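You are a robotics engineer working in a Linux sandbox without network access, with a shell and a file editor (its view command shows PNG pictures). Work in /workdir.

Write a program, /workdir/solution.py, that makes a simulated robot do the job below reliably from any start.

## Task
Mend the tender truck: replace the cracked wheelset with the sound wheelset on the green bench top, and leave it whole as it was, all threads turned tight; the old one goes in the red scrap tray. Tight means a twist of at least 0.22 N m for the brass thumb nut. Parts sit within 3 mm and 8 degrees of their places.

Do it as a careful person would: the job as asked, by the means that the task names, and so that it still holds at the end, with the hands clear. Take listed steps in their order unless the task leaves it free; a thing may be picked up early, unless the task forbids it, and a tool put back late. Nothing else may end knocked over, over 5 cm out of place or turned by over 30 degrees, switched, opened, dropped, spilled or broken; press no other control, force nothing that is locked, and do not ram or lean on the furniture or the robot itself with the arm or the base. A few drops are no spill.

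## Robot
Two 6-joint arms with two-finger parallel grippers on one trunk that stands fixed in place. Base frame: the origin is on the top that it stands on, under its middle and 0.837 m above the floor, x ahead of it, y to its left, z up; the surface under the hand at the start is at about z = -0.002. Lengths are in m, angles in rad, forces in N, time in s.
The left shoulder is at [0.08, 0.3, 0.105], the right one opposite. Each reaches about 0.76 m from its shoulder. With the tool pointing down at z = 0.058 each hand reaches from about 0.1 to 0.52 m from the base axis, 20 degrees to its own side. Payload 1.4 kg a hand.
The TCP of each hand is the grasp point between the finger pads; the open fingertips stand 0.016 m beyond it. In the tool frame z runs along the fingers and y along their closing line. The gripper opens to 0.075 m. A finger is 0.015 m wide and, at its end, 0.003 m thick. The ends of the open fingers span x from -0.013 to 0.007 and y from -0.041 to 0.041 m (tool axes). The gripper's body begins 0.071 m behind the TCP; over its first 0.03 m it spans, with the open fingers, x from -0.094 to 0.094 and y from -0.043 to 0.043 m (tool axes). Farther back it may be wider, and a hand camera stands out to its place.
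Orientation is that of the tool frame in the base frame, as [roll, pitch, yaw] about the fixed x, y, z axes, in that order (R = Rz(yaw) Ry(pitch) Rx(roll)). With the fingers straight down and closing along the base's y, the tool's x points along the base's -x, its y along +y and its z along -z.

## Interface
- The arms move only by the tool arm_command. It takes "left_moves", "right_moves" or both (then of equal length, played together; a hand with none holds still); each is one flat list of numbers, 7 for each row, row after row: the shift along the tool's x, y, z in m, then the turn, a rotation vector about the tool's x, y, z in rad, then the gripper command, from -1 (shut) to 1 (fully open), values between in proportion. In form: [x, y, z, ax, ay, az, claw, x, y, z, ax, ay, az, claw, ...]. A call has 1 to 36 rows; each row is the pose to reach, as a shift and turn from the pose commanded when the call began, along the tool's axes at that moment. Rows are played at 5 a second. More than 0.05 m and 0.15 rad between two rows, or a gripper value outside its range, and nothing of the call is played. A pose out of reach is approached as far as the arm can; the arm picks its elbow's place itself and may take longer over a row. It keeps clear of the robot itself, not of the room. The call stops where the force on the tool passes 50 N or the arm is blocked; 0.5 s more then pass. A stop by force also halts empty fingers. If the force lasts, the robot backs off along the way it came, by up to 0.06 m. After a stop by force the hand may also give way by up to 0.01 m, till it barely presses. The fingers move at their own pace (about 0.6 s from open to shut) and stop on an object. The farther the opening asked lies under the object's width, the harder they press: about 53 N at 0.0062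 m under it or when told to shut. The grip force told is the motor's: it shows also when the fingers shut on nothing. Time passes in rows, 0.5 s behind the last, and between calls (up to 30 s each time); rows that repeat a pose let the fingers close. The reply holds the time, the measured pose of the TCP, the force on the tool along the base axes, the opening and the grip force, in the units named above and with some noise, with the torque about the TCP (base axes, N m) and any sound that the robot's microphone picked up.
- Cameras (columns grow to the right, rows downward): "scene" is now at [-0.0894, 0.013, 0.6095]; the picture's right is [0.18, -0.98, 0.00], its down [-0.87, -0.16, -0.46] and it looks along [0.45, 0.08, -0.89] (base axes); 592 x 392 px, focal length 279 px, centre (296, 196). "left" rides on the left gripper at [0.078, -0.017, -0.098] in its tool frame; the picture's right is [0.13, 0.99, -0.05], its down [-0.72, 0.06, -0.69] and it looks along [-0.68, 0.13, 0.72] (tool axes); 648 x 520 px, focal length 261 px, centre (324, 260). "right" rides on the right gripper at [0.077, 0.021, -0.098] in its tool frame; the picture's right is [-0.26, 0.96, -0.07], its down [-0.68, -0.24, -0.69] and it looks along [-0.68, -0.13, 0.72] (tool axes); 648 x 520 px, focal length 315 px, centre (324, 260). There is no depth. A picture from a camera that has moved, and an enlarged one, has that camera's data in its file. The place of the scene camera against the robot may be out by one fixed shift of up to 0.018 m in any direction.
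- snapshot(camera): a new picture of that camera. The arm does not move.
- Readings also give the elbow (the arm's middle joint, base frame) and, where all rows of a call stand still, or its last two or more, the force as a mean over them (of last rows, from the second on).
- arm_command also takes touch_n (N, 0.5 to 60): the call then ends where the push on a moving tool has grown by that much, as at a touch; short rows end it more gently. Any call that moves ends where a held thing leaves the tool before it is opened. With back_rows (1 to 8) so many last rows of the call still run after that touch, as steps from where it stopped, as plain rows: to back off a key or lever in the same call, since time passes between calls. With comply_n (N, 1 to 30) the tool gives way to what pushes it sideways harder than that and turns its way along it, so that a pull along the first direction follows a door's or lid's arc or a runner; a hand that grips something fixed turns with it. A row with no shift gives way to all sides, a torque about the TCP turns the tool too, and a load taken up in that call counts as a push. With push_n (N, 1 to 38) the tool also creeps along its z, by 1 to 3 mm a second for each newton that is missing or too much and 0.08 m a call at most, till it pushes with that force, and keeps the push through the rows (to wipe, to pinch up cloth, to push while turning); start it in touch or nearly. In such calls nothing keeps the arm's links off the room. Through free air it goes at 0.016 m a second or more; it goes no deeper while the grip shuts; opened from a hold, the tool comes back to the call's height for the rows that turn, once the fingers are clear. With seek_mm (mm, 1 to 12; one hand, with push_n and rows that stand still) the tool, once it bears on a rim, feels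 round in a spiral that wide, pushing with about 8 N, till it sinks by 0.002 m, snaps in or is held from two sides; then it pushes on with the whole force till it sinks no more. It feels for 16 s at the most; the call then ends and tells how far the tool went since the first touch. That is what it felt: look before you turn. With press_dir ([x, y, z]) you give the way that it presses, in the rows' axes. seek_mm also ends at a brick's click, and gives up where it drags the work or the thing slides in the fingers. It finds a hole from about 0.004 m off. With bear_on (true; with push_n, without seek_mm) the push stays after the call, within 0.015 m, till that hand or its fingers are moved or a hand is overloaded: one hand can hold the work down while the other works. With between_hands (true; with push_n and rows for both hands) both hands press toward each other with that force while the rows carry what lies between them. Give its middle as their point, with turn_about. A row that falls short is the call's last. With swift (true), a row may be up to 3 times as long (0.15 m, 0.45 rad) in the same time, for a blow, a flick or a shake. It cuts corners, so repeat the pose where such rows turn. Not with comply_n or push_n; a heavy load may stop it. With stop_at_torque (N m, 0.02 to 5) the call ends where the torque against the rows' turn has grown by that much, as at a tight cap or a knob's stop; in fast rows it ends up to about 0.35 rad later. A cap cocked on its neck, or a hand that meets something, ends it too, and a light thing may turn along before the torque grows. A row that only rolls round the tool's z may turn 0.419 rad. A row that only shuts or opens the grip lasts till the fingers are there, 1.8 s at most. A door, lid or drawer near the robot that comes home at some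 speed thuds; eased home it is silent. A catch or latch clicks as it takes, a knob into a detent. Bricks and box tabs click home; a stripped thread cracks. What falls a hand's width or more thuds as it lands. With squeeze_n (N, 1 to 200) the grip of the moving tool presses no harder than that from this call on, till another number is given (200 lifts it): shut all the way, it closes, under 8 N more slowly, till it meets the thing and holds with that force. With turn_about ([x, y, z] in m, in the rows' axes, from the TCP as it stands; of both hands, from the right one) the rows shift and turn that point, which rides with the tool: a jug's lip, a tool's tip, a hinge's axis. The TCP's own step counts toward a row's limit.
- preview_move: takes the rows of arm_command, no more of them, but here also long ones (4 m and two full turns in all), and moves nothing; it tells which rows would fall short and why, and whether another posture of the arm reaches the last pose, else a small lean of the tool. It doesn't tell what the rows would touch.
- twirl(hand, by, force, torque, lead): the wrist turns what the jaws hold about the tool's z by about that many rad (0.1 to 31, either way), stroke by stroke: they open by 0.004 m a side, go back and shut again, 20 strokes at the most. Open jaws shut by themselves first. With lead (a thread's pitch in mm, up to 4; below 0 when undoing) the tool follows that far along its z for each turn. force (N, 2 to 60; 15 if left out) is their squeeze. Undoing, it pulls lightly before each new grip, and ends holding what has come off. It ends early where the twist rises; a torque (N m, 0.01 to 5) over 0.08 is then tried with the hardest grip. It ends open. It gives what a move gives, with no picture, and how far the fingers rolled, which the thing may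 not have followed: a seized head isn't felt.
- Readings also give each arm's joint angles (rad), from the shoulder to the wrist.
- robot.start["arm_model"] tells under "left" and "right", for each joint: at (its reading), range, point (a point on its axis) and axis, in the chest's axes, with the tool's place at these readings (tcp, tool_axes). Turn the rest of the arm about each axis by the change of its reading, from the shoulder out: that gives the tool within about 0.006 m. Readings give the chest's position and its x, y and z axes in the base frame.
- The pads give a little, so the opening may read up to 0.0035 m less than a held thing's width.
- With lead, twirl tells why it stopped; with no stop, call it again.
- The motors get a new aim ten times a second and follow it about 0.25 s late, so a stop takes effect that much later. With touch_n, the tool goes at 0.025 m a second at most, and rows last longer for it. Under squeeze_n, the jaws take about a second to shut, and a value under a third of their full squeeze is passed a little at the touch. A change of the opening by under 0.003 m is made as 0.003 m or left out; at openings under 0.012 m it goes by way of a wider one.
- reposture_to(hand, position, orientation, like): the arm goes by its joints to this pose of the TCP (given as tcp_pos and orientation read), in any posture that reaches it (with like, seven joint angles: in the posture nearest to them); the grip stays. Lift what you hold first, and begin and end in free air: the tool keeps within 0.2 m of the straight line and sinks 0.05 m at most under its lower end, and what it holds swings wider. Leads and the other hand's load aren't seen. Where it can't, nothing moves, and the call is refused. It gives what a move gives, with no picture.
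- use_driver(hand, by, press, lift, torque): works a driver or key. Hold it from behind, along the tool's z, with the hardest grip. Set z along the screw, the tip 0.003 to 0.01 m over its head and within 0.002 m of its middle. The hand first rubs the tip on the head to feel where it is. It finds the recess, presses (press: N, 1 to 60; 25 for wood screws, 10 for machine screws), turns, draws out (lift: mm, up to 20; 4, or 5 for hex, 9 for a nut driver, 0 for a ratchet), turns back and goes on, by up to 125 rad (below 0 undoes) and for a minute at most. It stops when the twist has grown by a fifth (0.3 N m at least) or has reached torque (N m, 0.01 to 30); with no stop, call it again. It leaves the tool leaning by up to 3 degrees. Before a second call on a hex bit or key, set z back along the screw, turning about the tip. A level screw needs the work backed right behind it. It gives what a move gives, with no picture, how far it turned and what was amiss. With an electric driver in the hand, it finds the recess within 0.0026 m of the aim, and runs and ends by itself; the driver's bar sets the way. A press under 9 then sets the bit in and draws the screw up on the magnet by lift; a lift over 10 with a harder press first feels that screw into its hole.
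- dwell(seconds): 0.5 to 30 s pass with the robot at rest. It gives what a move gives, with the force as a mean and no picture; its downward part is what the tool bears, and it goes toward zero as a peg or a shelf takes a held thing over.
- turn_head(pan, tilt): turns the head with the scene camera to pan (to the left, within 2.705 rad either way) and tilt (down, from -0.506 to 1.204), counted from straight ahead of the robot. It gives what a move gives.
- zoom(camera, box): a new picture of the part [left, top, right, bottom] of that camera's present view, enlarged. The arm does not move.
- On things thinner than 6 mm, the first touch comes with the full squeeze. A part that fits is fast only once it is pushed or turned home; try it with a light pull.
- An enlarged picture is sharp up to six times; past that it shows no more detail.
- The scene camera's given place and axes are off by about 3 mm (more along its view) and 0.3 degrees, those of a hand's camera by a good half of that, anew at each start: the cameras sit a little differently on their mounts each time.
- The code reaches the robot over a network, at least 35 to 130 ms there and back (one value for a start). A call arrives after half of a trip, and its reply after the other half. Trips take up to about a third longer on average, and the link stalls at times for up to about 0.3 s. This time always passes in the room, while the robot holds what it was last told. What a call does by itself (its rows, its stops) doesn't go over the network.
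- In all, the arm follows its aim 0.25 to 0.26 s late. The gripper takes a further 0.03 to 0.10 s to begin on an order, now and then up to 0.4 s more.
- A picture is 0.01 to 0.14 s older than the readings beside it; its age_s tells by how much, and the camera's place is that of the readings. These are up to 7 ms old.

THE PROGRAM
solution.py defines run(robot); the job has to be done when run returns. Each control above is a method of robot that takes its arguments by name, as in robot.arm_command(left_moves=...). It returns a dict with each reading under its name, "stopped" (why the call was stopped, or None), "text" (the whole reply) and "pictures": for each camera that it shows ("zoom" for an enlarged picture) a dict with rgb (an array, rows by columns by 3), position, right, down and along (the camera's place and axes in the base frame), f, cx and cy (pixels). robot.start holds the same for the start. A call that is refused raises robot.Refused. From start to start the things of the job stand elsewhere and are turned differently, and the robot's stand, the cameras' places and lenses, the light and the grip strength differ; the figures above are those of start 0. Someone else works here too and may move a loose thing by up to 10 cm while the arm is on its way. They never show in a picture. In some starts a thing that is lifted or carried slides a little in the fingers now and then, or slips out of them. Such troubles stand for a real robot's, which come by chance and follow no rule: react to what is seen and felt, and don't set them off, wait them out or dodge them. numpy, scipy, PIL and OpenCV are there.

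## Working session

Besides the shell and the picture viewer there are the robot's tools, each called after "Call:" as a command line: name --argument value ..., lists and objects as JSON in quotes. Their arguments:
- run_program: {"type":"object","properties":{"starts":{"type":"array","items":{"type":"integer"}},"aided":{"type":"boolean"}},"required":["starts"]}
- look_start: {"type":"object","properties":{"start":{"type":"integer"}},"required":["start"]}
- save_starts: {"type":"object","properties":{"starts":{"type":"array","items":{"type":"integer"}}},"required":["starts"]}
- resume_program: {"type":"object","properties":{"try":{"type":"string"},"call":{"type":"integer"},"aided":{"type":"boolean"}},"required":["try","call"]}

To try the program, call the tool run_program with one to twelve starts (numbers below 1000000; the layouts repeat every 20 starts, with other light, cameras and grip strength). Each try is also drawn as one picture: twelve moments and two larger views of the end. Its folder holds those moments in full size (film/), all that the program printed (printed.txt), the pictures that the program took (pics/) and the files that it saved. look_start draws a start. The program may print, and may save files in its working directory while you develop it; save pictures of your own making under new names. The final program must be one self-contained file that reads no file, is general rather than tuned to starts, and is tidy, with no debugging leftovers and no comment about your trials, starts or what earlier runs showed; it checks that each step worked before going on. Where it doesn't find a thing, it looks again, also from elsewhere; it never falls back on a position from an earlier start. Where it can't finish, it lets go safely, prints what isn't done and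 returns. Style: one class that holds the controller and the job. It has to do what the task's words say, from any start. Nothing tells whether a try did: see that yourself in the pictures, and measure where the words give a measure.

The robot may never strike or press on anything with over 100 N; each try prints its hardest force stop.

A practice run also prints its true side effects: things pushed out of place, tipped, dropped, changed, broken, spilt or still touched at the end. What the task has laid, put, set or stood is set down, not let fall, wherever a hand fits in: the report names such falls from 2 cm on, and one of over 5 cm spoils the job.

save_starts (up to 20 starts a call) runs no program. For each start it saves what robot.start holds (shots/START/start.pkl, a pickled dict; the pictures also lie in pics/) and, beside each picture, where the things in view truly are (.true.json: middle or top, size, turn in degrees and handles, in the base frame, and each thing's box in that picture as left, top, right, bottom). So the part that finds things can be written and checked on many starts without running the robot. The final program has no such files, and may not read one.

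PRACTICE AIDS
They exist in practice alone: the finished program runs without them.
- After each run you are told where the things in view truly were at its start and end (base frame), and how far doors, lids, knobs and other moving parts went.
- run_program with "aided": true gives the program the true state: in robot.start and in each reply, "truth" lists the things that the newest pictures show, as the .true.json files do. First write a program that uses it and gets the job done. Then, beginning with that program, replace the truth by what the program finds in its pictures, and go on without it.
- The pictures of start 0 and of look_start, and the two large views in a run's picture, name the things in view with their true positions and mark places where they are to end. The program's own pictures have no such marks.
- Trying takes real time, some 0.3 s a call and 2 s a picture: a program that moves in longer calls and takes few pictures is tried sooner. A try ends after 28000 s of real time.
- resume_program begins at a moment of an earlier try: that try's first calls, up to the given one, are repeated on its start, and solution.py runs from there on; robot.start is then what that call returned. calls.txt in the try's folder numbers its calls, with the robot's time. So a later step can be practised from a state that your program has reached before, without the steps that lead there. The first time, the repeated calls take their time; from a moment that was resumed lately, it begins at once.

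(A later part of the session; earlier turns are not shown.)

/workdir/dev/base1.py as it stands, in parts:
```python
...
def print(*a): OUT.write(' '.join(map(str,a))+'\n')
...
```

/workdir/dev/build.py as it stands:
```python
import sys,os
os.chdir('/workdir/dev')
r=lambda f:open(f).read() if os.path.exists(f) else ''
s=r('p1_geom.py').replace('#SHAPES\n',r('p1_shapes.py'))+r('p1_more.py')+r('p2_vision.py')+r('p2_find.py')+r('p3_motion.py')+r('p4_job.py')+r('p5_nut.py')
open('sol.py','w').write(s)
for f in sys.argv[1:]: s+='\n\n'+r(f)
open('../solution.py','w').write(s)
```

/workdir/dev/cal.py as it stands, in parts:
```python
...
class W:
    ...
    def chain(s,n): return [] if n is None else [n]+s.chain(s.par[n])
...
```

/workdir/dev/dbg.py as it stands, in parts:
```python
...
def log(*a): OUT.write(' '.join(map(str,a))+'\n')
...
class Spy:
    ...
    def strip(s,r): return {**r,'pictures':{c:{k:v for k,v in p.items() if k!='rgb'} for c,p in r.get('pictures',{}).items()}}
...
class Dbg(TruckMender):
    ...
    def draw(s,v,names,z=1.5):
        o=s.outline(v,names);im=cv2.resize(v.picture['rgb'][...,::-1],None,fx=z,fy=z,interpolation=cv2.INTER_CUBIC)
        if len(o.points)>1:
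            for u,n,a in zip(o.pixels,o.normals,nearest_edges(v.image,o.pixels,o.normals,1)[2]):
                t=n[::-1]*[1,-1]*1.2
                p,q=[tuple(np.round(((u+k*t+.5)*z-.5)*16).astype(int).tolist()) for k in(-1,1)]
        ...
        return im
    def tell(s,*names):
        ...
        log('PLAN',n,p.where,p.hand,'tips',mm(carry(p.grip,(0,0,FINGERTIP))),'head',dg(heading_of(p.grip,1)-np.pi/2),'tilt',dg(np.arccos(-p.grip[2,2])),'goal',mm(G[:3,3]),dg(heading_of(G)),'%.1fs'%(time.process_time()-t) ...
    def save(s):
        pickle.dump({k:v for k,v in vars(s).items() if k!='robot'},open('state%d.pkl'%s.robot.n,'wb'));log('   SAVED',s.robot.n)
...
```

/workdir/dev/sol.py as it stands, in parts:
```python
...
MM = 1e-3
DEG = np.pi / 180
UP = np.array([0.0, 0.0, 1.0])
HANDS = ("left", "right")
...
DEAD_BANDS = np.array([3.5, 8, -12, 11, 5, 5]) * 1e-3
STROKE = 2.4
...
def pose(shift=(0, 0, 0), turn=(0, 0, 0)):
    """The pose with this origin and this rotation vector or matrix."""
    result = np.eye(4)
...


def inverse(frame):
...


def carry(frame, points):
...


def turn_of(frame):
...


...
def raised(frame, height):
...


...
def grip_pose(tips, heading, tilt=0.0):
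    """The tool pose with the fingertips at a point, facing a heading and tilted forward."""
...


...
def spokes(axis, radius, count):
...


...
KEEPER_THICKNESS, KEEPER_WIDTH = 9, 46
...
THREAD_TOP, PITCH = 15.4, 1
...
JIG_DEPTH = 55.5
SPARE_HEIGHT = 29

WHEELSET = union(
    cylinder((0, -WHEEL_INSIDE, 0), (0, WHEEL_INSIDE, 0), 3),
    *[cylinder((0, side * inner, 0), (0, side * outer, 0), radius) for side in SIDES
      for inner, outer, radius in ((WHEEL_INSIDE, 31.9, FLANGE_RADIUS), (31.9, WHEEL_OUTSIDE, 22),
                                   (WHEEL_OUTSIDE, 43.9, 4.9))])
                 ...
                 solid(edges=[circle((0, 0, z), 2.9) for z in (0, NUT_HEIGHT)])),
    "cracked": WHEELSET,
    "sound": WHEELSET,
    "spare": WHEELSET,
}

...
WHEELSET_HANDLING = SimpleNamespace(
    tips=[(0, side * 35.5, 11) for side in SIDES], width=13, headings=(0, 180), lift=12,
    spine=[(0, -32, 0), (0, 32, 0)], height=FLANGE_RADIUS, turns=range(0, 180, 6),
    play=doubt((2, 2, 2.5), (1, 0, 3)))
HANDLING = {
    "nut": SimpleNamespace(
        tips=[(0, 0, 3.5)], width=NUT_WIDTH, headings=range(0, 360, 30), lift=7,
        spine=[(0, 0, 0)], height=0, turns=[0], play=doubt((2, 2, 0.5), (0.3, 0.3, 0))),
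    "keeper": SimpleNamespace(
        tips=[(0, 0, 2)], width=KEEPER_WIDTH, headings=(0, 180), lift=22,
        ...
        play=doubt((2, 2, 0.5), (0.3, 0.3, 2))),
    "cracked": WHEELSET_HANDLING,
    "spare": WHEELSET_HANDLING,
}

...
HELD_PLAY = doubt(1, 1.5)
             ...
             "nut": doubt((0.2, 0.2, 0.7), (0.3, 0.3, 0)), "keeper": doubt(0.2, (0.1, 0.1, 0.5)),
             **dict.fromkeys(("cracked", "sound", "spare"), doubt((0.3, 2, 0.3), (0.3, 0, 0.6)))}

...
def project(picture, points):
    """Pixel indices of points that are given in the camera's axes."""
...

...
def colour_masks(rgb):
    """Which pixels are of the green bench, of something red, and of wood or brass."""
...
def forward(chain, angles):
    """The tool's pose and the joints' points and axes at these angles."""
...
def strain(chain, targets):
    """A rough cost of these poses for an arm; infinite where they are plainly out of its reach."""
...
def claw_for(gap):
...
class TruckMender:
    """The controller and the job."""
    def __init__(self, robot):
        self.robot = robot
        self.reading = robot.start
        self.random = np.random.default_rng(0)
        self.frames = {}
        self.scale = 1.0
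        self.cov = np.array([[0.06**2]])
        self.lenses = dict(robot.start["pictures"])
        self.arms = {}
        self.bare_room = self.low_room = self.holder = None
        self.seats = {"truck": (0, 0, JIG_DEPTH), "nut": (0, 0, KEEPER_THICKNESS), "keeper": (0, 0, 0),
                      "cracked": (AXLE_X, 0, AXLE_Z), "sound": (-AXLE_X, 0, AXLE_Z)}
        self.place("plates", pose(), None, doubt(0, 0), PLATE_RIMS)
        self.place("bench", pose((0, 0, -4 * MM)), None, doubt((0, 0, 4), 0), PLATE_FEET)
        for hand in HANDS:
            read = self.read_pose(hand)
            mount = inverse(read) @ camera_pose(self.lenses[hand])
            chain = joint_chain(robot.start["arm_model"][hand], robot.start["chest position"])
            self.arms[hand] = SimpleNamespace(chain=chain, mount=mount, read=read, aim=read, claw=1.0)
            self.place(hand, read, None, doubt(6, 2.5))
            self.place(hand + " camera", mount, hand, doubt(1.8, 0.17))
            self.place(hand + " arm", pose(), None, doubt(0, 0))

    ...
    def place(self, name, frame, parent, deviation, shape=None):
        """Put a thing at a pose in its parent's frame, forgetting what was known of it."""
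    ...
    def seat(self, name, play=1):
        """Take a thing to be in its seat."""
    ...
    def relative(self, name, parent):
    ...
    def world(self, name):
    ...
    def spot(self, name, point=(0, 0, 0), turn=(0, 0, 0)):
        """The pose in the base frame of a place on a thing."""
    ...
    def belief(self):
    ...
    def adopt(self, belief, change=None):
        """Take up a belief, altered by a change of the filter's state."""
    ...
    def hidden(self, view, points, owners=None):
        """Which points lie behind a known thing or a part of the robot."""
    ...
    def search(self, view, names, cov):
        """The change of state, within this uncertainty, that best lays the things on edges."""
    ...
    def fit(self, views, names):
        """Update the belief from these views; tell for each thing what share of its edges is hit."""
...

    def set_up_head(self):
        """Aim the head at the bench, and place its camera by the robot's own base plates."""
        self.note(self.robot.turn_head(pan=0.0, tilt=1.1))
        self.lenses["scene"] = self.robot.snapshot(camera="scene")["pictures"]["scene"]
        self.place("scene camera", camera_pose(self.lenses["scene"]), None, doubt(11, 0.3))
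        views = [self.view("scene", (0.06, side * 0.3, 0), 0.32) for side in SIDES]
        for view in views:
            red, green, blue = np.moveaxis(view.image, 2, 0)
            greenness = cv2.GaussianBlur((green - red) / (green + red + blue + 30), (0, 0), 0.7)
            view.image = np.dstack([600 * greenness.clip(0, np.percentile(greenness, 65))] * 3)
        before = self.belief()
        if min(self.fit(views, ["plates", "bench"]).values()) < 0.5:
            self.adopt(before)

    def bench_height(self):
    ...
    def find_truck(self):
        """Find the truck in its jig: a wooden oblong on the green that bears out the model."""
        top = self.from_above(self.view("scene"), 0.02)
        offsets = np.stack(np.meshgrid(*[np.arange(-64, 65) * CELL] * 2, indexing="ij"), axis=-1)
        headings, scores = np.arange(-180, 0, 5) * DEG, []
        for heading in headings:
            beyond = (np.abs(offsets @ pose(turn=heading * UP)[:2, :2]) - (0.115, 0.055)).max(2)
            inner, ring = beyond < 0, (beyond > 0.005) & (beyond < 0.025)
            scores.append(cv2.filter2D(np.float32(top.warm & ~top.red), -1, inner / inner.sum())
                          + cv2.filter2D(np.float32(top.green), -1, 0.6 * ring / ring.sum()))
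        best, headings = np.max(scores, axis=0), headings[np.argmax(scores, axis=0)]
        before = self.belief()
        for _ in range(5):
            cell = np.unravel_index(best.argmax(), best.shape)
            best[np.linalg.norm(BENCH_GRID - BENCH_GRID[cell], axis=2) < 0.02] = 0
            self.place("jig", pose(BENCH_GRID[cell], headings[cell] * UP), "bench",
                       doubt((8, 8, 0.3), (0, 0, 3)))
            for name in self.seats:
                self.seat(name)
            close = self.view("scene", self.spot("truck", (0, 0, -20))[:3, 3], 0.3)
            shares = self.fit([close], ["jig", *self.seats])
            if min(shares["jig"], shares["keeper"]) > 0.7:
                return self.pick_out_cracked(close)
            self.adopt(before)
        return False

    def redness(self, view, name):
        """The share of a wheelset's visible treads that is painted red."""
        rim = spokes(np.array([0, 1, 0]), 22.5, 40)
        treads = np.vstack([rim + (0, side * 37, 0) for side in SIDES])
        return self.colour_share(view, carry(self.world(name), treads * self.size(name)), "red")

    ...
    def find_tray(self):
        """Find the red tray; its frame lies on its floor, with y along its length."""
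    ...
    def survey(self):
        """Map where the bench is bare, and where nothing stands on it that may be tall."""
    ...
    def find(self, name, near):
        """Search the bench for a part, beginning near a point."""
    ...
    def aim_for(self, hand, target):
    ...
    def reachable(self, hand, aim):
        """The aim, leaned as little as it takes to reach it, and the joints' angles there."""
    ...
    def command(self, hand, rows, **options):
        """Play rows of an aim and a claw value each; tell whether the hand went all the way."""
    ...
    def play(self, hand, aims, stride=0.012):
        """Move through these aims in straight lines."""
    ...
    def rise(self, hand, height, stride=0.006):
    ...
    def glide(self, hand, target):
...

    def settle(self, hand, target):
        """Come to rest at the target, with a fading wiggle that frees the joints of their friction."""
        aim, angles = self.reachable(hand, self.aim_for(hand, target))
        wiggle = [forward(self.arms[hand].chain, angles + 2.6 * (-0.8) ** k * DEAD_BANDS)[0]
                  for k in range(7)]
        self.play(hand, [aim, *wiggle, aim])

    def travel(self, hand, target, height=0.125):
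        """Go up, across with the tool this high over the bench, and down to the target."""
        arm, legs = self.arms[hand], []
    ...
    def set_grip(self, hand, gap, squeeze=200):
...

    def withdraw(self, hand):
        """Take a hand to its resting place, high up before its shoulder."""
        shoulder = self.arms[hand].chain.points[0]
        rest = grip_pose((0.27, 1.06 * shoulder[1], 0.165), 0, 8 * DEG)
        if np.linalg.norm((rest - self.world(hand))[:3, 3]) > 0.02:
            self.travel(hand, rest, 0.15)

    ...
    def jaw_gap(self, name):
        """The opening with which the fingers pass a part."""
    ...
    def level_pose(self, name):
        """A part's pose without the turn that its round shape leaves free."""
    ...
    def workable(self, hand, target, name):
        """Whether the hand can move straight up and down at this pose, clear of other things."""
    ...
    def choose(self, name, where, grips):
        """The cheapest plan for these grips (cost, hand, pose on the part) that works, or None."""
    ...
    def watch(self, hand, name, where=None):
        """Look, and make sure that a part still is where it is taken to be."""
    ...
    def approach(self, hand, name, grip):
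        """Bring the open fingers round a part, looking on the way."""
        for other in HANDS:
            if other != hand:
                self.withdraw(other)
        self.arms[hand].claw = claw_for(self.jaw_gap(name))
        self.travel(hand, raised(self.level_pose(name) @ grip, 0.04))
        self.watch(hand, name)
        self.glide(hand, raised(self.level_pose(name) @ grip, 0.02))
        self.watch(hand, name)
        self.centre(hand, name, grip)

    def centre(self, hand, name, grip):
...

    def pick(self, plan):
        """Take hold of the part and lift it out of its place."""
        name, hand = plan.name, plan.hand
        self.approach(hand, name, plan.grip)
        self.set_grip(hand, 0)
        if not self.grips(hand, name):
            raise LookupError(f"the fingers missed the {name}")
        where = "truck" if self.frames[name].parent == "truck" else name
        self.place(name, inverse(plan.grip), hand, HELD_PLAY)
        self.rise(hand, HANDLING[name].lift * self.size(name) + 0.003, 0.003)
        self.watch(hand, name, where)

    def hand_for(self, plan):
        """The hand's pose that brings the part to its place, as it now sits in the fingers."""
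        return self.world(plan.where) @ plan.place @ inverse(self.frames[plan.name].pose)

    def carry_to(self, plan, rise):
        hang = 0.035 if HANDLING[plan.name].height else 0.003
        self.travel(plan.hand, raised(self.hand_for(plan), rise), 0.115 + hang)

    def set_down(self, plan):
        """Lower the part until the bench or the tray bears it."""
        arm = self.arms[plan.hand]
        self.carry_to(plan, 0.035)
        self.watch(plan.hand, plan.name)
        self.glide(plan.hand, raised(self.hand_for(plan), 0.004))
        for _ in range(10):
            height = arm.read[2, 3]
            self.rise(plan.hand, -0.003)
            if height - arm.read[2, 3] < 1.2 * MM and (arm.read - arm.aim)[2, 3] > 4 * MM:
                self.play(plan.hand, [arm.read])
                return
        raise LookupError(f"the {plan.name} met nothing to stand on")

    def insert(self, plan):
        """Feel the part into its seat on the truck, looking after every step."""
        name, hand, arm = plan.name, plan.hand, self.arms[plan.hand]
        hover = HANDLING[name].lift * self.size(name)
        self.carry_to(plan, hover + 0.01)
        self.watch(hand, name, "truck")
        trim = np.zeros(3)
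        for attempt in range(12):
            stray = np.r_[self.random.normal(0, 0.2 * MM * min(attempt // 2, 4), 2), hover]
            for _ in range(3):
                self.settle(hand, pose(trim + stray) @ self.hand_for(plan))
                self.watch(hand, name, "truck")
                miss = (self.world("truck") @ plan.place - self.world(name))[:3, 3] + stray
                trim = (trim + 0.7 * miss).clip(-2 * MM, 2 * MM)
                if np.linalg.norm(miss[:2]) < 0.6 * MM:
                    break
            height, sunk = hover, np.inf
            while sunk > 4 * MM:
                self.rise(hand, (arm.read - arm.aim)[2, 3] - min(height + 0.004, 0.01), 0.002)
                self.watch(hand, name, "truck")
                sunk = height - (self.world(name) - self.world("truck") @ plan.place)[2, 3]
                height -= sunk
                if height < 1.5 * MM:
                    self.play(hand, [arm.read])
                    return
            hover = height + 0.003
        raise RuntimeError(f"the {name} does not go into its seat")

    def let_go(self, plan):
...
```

```bash
cd /workdir/dev
python3 - <<'E'
def sub(f,a,b):
    s=open(f).read();assert a in s,(f,a);open(f,'w').write(s.replace(a,b))
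open('ed.py','w').write('''def sub(f,a,b):
    s=open(f).read();assert s.count(a)==1,(f,s.count(a),a);open(f,'w').write(s.replace(a,b))
def method(f,name,new,indent='    '):
    import re
    s=open(f).read();i=s.index('\\n'+indent+'def %s('%name)+1
    m=re.compile(r'\\n\\n+ {0,%d}\\S'%len(indent)).search(s,i);j=m.start()+1 if m else len(s)
    open(f,'w').write(s[:i]+new.strip('\\n')+'\\n'+s[j:] if new else s[:i]+s[j:].lstrip('\\n'))
''')
from ed import *
sub('p2_vision.py',"read=read, aim=read, claw=1.0)","read=read, aim=read, claw=1.0,\n                                              trim=np.zeros(3))")
method('p3_motion.py','settle','''
    def settle(self, hand, target):
        """Come to rest at the target, with a fading wiggle that frees the joints of their friction."""
        arm = self.arms[hand]
        aim, angles = self.reachable(hand, pose(arm.trim) @ self.aim_for(hand, target))
        wiggle = [forward(arm.chain, angles + 2.6 * (-0.8) ** k * DEAD_BANDS)[0] for k in range(7)]
        self.play(hand, [aim, *wiggle, aim])
        arm.trim = (0.4 * arm.trim + 0.6 * (aim - arm.read)[:3, 3]).clip(-2.5 * MM, 2.5 * MM)
''')
method('p3_motion.py','withdraw','''
    def withdraw(self):
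        """Take the hands to their resting places, high up before their shoulders."""
        for hand, arm in self.arms.items():
            rest = grip_pose((0.27, 1.06 * arm.chain.points[0, 1], 0.165), 0, 8 * DEG)
            if np.linalg.norm((rest - self.world(hand))[:3, 3]) > 0.02:
                self.travel(hand, rest, 0.15)
''')
sub('p4_job.py','''        for other in HANDS:
            if other != hand:
                self.withdraw(other)
''','')
sub('p2_find.py','''    def set_up_head(self):''','''    def set_up_head(self, pan, tilt):''')
sub('p2_find.py','pan=0.0, tilt=1.1','pan=pan, tilt=tilt')
sub('p2_find.py','''            for name in self.seats:
                self.seat(name)''','''            for name in ASSEMBLY:
                self.seat(name)''')
sub('p2_find.py','["jig", *self.seats]','["jig", *ASSEMBLY]')
sub('p1_shapes.py','''SPARE_HEIGHT = 29
''','''ASSEMBLY = ("truck", "nut", "keeper", "cracked", "sound")
''')
sub('p1_shapes.py','''    "cracked": WHEELSET_HANDLING,
    "spare": WHEELSET_HANDLING,
''','''    **dict.fromkeys(WHEELSETS, WHEELSET_HANDLING),
''')
sub('p1_shapes.py','''    "cracked": WHEELSET,
    "sound": WHEELSET,
    "spare": WHEELSET,
''','''    **dict.fromkeys(WHEELSETS, WHEELSET),
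''')
sub('p1_shapes.py','dict.fromkeys(("cracked", "sound", "spare"),','dict.fromkeys(WHEELSETS,')
sub('p1_shapes.py','ASSEMBLY = ','WHEELSETS = ("cracked", "sound", "spare")\nASSEMBLY = ')
method('p4_job.py','plan','''
    def possible_grips(self, name, rise=0.0):
        """The cost, the hand and its pose on the part for each grip that can be taken now."""
        part, source, grips = HANDLING[name], self.level_pose(name), []
        if self.frames[name].parent in HANDS:
            return [(0, self.frames[name].parent, inverse(self.frames[name].pose))]
        for hand, tips, heading, tilt in product(HANDS, part.tips, part.headings, (0, 8, 16, 24, 32)):
            tips = np.multiply(tips, self.size(name)) + (rise + 5 * MM * np.sin(tilt * DEG)) * UP
            grip = grip_pose(tips, heading * DEG, tilt * DEG)
            cost = strain(self.arms[hand].chain, source @ grip) + tilt / 16
            if np.isfinite(cost) and self.workable(hand, source @ grip, name):
                grips.append((cost, hand, grip))
        if not grips:
            raise RuntimeError(f"no hand can take the {name} where it lies")
        return grips

    def plan(self, name, where):
        """Choose a hand, a grip and a place; on the bench, if no grip serves all the way."""
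        grips = self.possible_grips(name)
        plan = self.choose(name, where, grips) or self.choose(name, "bench", grips)
        if not plan:
            raise RuntimeError(f"there is no place within reach for the {name}")
        return plan
''')
method('p4_job.py','pick','''
    def pick(self, plan):
        """Take hold of the part and lift it out of its place."""
        name, hand = plan.name, plan.hand
        self.approach(hand, name, plan.grip)
        self.set_grip(hand, 0)
        if not self.grips(hand, name):
            raise LookupError(f"the fingers missed the {name}")
        where = "truck" if self.frames[name].parent == "truck" else name
        start, height = self.arms[hand].aim, self.relative(name, "truck")[2, 3]
        self.place(name, inverse(plan.grip), hand, HELD_PLAY)
        if where == "truck":
            self.rise(hand, 0.008, 0.003)
            self.watch(hand, name, where)
            if self.relative(name, "truck")[2, 3] < height + 2 * MM:
                self.play(hand, [start], 0.002)
                self.set_grip(hand, self.jaw_gap(name))
                raise LookupError(f"the {name} does not come off the truck")
        self.play(hand, [raised(start, HANDLING[name].lift * self.size(name) + 0.003)], 0.003)
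        self.watch(hand, name, where)
''')
method('p4_job.py','set_down','''
    def check_ground(self, plan):
        """Make sure that the bare bench, or the tray, lies all round the part's place."""
        part, size = HANDLING[plan.name], self.size(plan.name)
        ring = (spokes(UP, 26, 12)[:, None] + part.spine - part.height * UP).reshape(-1, 3)
        ring = carry(self.world(plan.where) @ plan.place, ring * size)
        colour = "red" if plan.where == "tray" else "green"
        if self.colour_share([self.view("scene"), self.view(plan.hand)], ring, colour) < 0.8:
            raise LookupError(f"the place for the {plan.name} is not as it was")

    def touch_down(self, hand):
        """Lower the hand until what it holds is borne by something; tell whether it is."""
        arm = self.arms[hand]
        while self.world(hand)[2, 3] > self.bench_height():
            height = arm.read[2, 3]
            self.rise(hand, -0.003)
            if height - arm.read[2, 3] < 1.2 * MM and (arm.read - arm.aim)[2, 3] > 4 * MM:
                return self.play(hand, [arm.read])
        return False

    def set_down(self, plan):
        self.carry_to(plan, 0.035 if plan.where == "tray" else 0.018)
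        self.watch(plan.hand, plan.name)
        self.check_ground(plan)
        self.glide(plan.hand, raised(self.hand_for(plan), 0.004))
        if not self.touch_down(plan.hand):
            raise LookupError(f"the {plan.name} met nothing to stand on")
''')
method('p2_find.py','colour_share','''
    def colour_share(self, views, points, colour):
        """The share of these points, as far as the views show them, that has this colour."""
        hits = []
        for view in views:
            local = carry(inverse(self.world(view.eye)), points[~self.hidden(view, points)])
            pixels = np.round(project(view.picture, local)).astype(int)
            mask = getattr(colour_masks(view.image), colour)
            pixels = pixels[((pixels >= 0) & (pixels < mask.shape[::-1])).all(1)]
            hits += list(mask[pixels[:, 1], pixels[:, 0]])
        return sum(hits) / max(len(hits), 1)
''')
sub('p2_find.py','self.colour_share(view, carry','self.colour_share([view], carry')
sub('p4_job.py','''        trim = np.zeros(3)
''','')
sub('p4_job.py','pose(trim + stray)','pose(stray)')
sub('p4_job.py','''                trim = (trim + 0.7 * miss).clip(-2 * MM, 2 * MM)
''','')
method('p4_job.py','move','''
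    def regain(self, hand, name):
        """Get the hands out of the way, and find a part again unless it still is in the fingers."""
        if self.frames[name].parent == hand and self.grips(hand, name):
            return
        near = self.world(name)[:3, 3]
        self.set_grip(hand, max(self.jaw_gap(name), self.reading[hand + "_finger_gap"] + 0.006))
        self.withdraw()
        self.seat(name, 2)
        close = self.view("scene", self.spot("truck")[:3, 3], 0.27)
        if self.fit([close], [name])[name] < 0.65 and not self.find(name, near):
            raise RuntimeError(f"the {name} is nowhere to be seen")

    def move(self, name, where):
        """Bring a part to the bench, the tray or its seat."""
        for _ in range(8):
            self.withdraw()
            self.survey()
            if where == "tray" and not self.find_tray():
                raise RuntimeError("the scrap tray is nowhere to be seen")
            plan = self.plan(name, where)
            try:
                if self.frames[name].parent not in HANDS:
                    self.pick(plan)
                (self.insert if plan.where == "truck" else self.set_down)(plan)
                self.let_go(plan)
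            except LookupError as trouble:
                print(f"Looking again: {trouble}.")
                self.regain(plan.hand, name)
            if self.frames[name].parent == where:
                return
        raise RuntimeError(f"the {name} cannot be brought to the {where}")
''')
E
cat > p5_nut.py <<'E'

    # ------------------------------------------------------------ turning the nut
    # A way of 1 tightens, and one of -1 undoes.

    def nut_height(self):
        return self.frames["nut"].pose[2, 3] / MM

    def nut_grip(self, hand, way):
        """The grip on the nut at the start of a stroke."""
        out = self.world("nut")[:3, 3] - self.arms[hand].chain.points[0]
        tips = np.multiply(HANDLING["nut"].tips[0], self.size("nut"))
        return grip_pose(tips, np.arctan2(out[1], out[0]) + way * STROKE / 2)

    def reach_for_nut(self, way):
        """Bring the hand that is better placed for it round the nut."""
        hand = min(HANDS, key=lambda h: strain(self.arms[h].chain, self.level_pose("nut") @ self.nut_grip(h, 0)))
        self.withdraw()
        self.approach(hand, "nut", self.nut_grip(hand, way))
        return hand

    def stroke(self, hand, way, angle=STROKE, step=0.4, **options):
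        """Take the nut, roll the wrist, let go and roll back; tell whether the twist ended the roll."""
        arm, start = self.arms[hand], self.arms[hand].aim
        lead = PITCH / (2 * np.pi)
        self.command(hand, [(start @ pose(lead * MM * roll * UP, roll * UP), -1)
                            for roll in way * np.linspace(0, angle, 1 + round(angle / step))],
                     squeeze_n=200, **options)
        stiff = "torque" in (self.reading["stopped"] or "")
        rolled, claw = turn_of(inverse(start) @ arm.aim)[2], claw_for(self.jaw_gap("nut"))
        self.command(hand, [(start @ pose(turn=roll * UP), claw)
                            for roll in np.linspace(rolled, 0, 2 + int(abs(rolled) / 0.41))])
        height = np.clip(self.nut_height() - lead * rolled, KEEPER_THICKNESS, THREAD_TOP)
        self.seats["nut"] = (0, 0, height)
        self.centre(hand, "nut", self.nut_grip(hand, way))
        return stiff

    def undo_nut(self):
        hand = self.reach_for_nut(-1)
        spare_strokes = 5
        for _ in range(36):
            self.stroke(hand, -1)
            spare_strokes -= self.nut_height() > THREAD_TOP - PITCH
            if not spare_strokes:
                self.seats["nut"] = (0, 0, THREAD_TOP)
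                return
        raise RuntimeError("the nut does not come undone")

    def tighten_nut(self):
        hand = self.reach_for_nut(1)
        for _ in range(36):
            near = self.nut_height() < KEEPER_THICKNESS + 1.3 * PITCH
            if self.stroke(hand, 1, step=0.1 if near else 0.4, stop_at_torque=0.18) and near:
                if any(self.stroke(hand, 1, 0.875, 0.025, stop_at_torque=twist) for twist in (0.4, 0.33, 0.28)):
                    return
        raise RuntimeError("the nut does not come tight")

    # ------------------------------------------------------------ the job

    def prepare(self):
        """Place the cameras, and find the truck, the tray and the spare wheelset."""
        self.withdraw()
        for hand in HANDS:
            self.fit([self.view(hand)], [hand])
        before = self.belief()
        for pan, tilt in ((0.0, 1.1), (0.3, 1.0), (-0.3, 1.0)):
            self.adopt(before)
            self.set_up_head(pan, tilt)
            if self.find_truck() and self.find_tray() and self.find("spare", self.world("truck")[:3, 3]):
                self.holder = self.world("spare")[:3, 3]
                return
        raise RuntimeError("the truck, the tray and the sound wheelset are not all to be seen")

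    def centre_wheelsets(self):
        """Pinch a wheelset that has crept along its axle back to the middle of the truck."""
        for name in ("spare", "sound") * 2:
            offset = self.frames[name].pose[1, 3] * self.scale
            if abs(offset) > 1.6 * MM:
                self.withdraw()
                _, hand, grip = min(self.possible_grips(name, 0.006), key=lambda g: g[0])
                self.approach(hand, name, pose((0, -offset, 0)) @ grip)
                self.set_grip(hand, 0, 10)
                self.let_go(SimpleNamespace(name=name, hand=hand, where="truck"))

    def mend(self):
        steps = [("find the parts", self.prepare),
                 ("undo the thumb nut", self.undo_nut),
                 ("take the nut off", self.move, "nut", "bench"),
                 ("take the keeper plate off", self.move, "keeper", "bench"),
                 ("put the cracked wheelset in the tray", self.move, "cracked", "tray"),
                 ("fit the sound wheelset", self.move, "spare", "truck"),
                 ("put the keeper plate back", self.move, "keeper", "truck"),
                 ("put the nut back", self.move, "nut", "truck"),
                 ("tighten the nut", self.tighten_nut),
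                 ("centre the wheelsets", self.centre_wheelsets),
                 ("take the hands away", self.withdraw)]
        for index, (_, step, *arguments) in enumerate(steps):
            try:
                step(*arguments)
            except (LookupError, RuntimeError, self.robot.Refused) as trouble:
                print(f"Stopped: {trouble}. Not done: {', '.join(s[0] for s in steps[index:])}.")
                raise
        print("The truck is mended.")


def run(robot):
    TruckMender(robot).mend()
E
python3 - <<'E'
from ed import *
sub('dbg.py',"    def save(s):","""    def prepare(s):
        super().prepare();s.tell('truck','spare');s.save()
    def undo_nut(s):
        log('STEP undo');super().undo_nut();s.save()
    def move(s,n,w):
        log('STEP',n,w);super().move(n,w);s.save()
    def tighten_nut(s):
        log('STEP tighten');super().tighten_nut();s.tell('spare','sound','keeper');s.save()
    def regain(s,h,n):
        log('TROUBLE',traceback.format_exc().split('\\n')[-2]);s.save();super().regain(h,n);log('REGAINED',s.frames[n].parent);s.tell(n)
    def colour_share(s,v,p,c):
        q=super().colour_share(v,p,c);log('   colour',c,'%.2f'%q);return q
    def save(s):""")
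sub('dbg.py',"self.draw(v,names)" if 0 else "z=1.5","z=1.2")
E
cat > xa.py <<'E'
def trial(m): m.mend()
E
python3 build.py dbg.py xa.py; python3 -c "import ast;ast.parse(open('../solution.py').read())"; python3 -m pyflakes sol.py 2>&1 | head
```

```text
python3.13: No module named pyflakes
```

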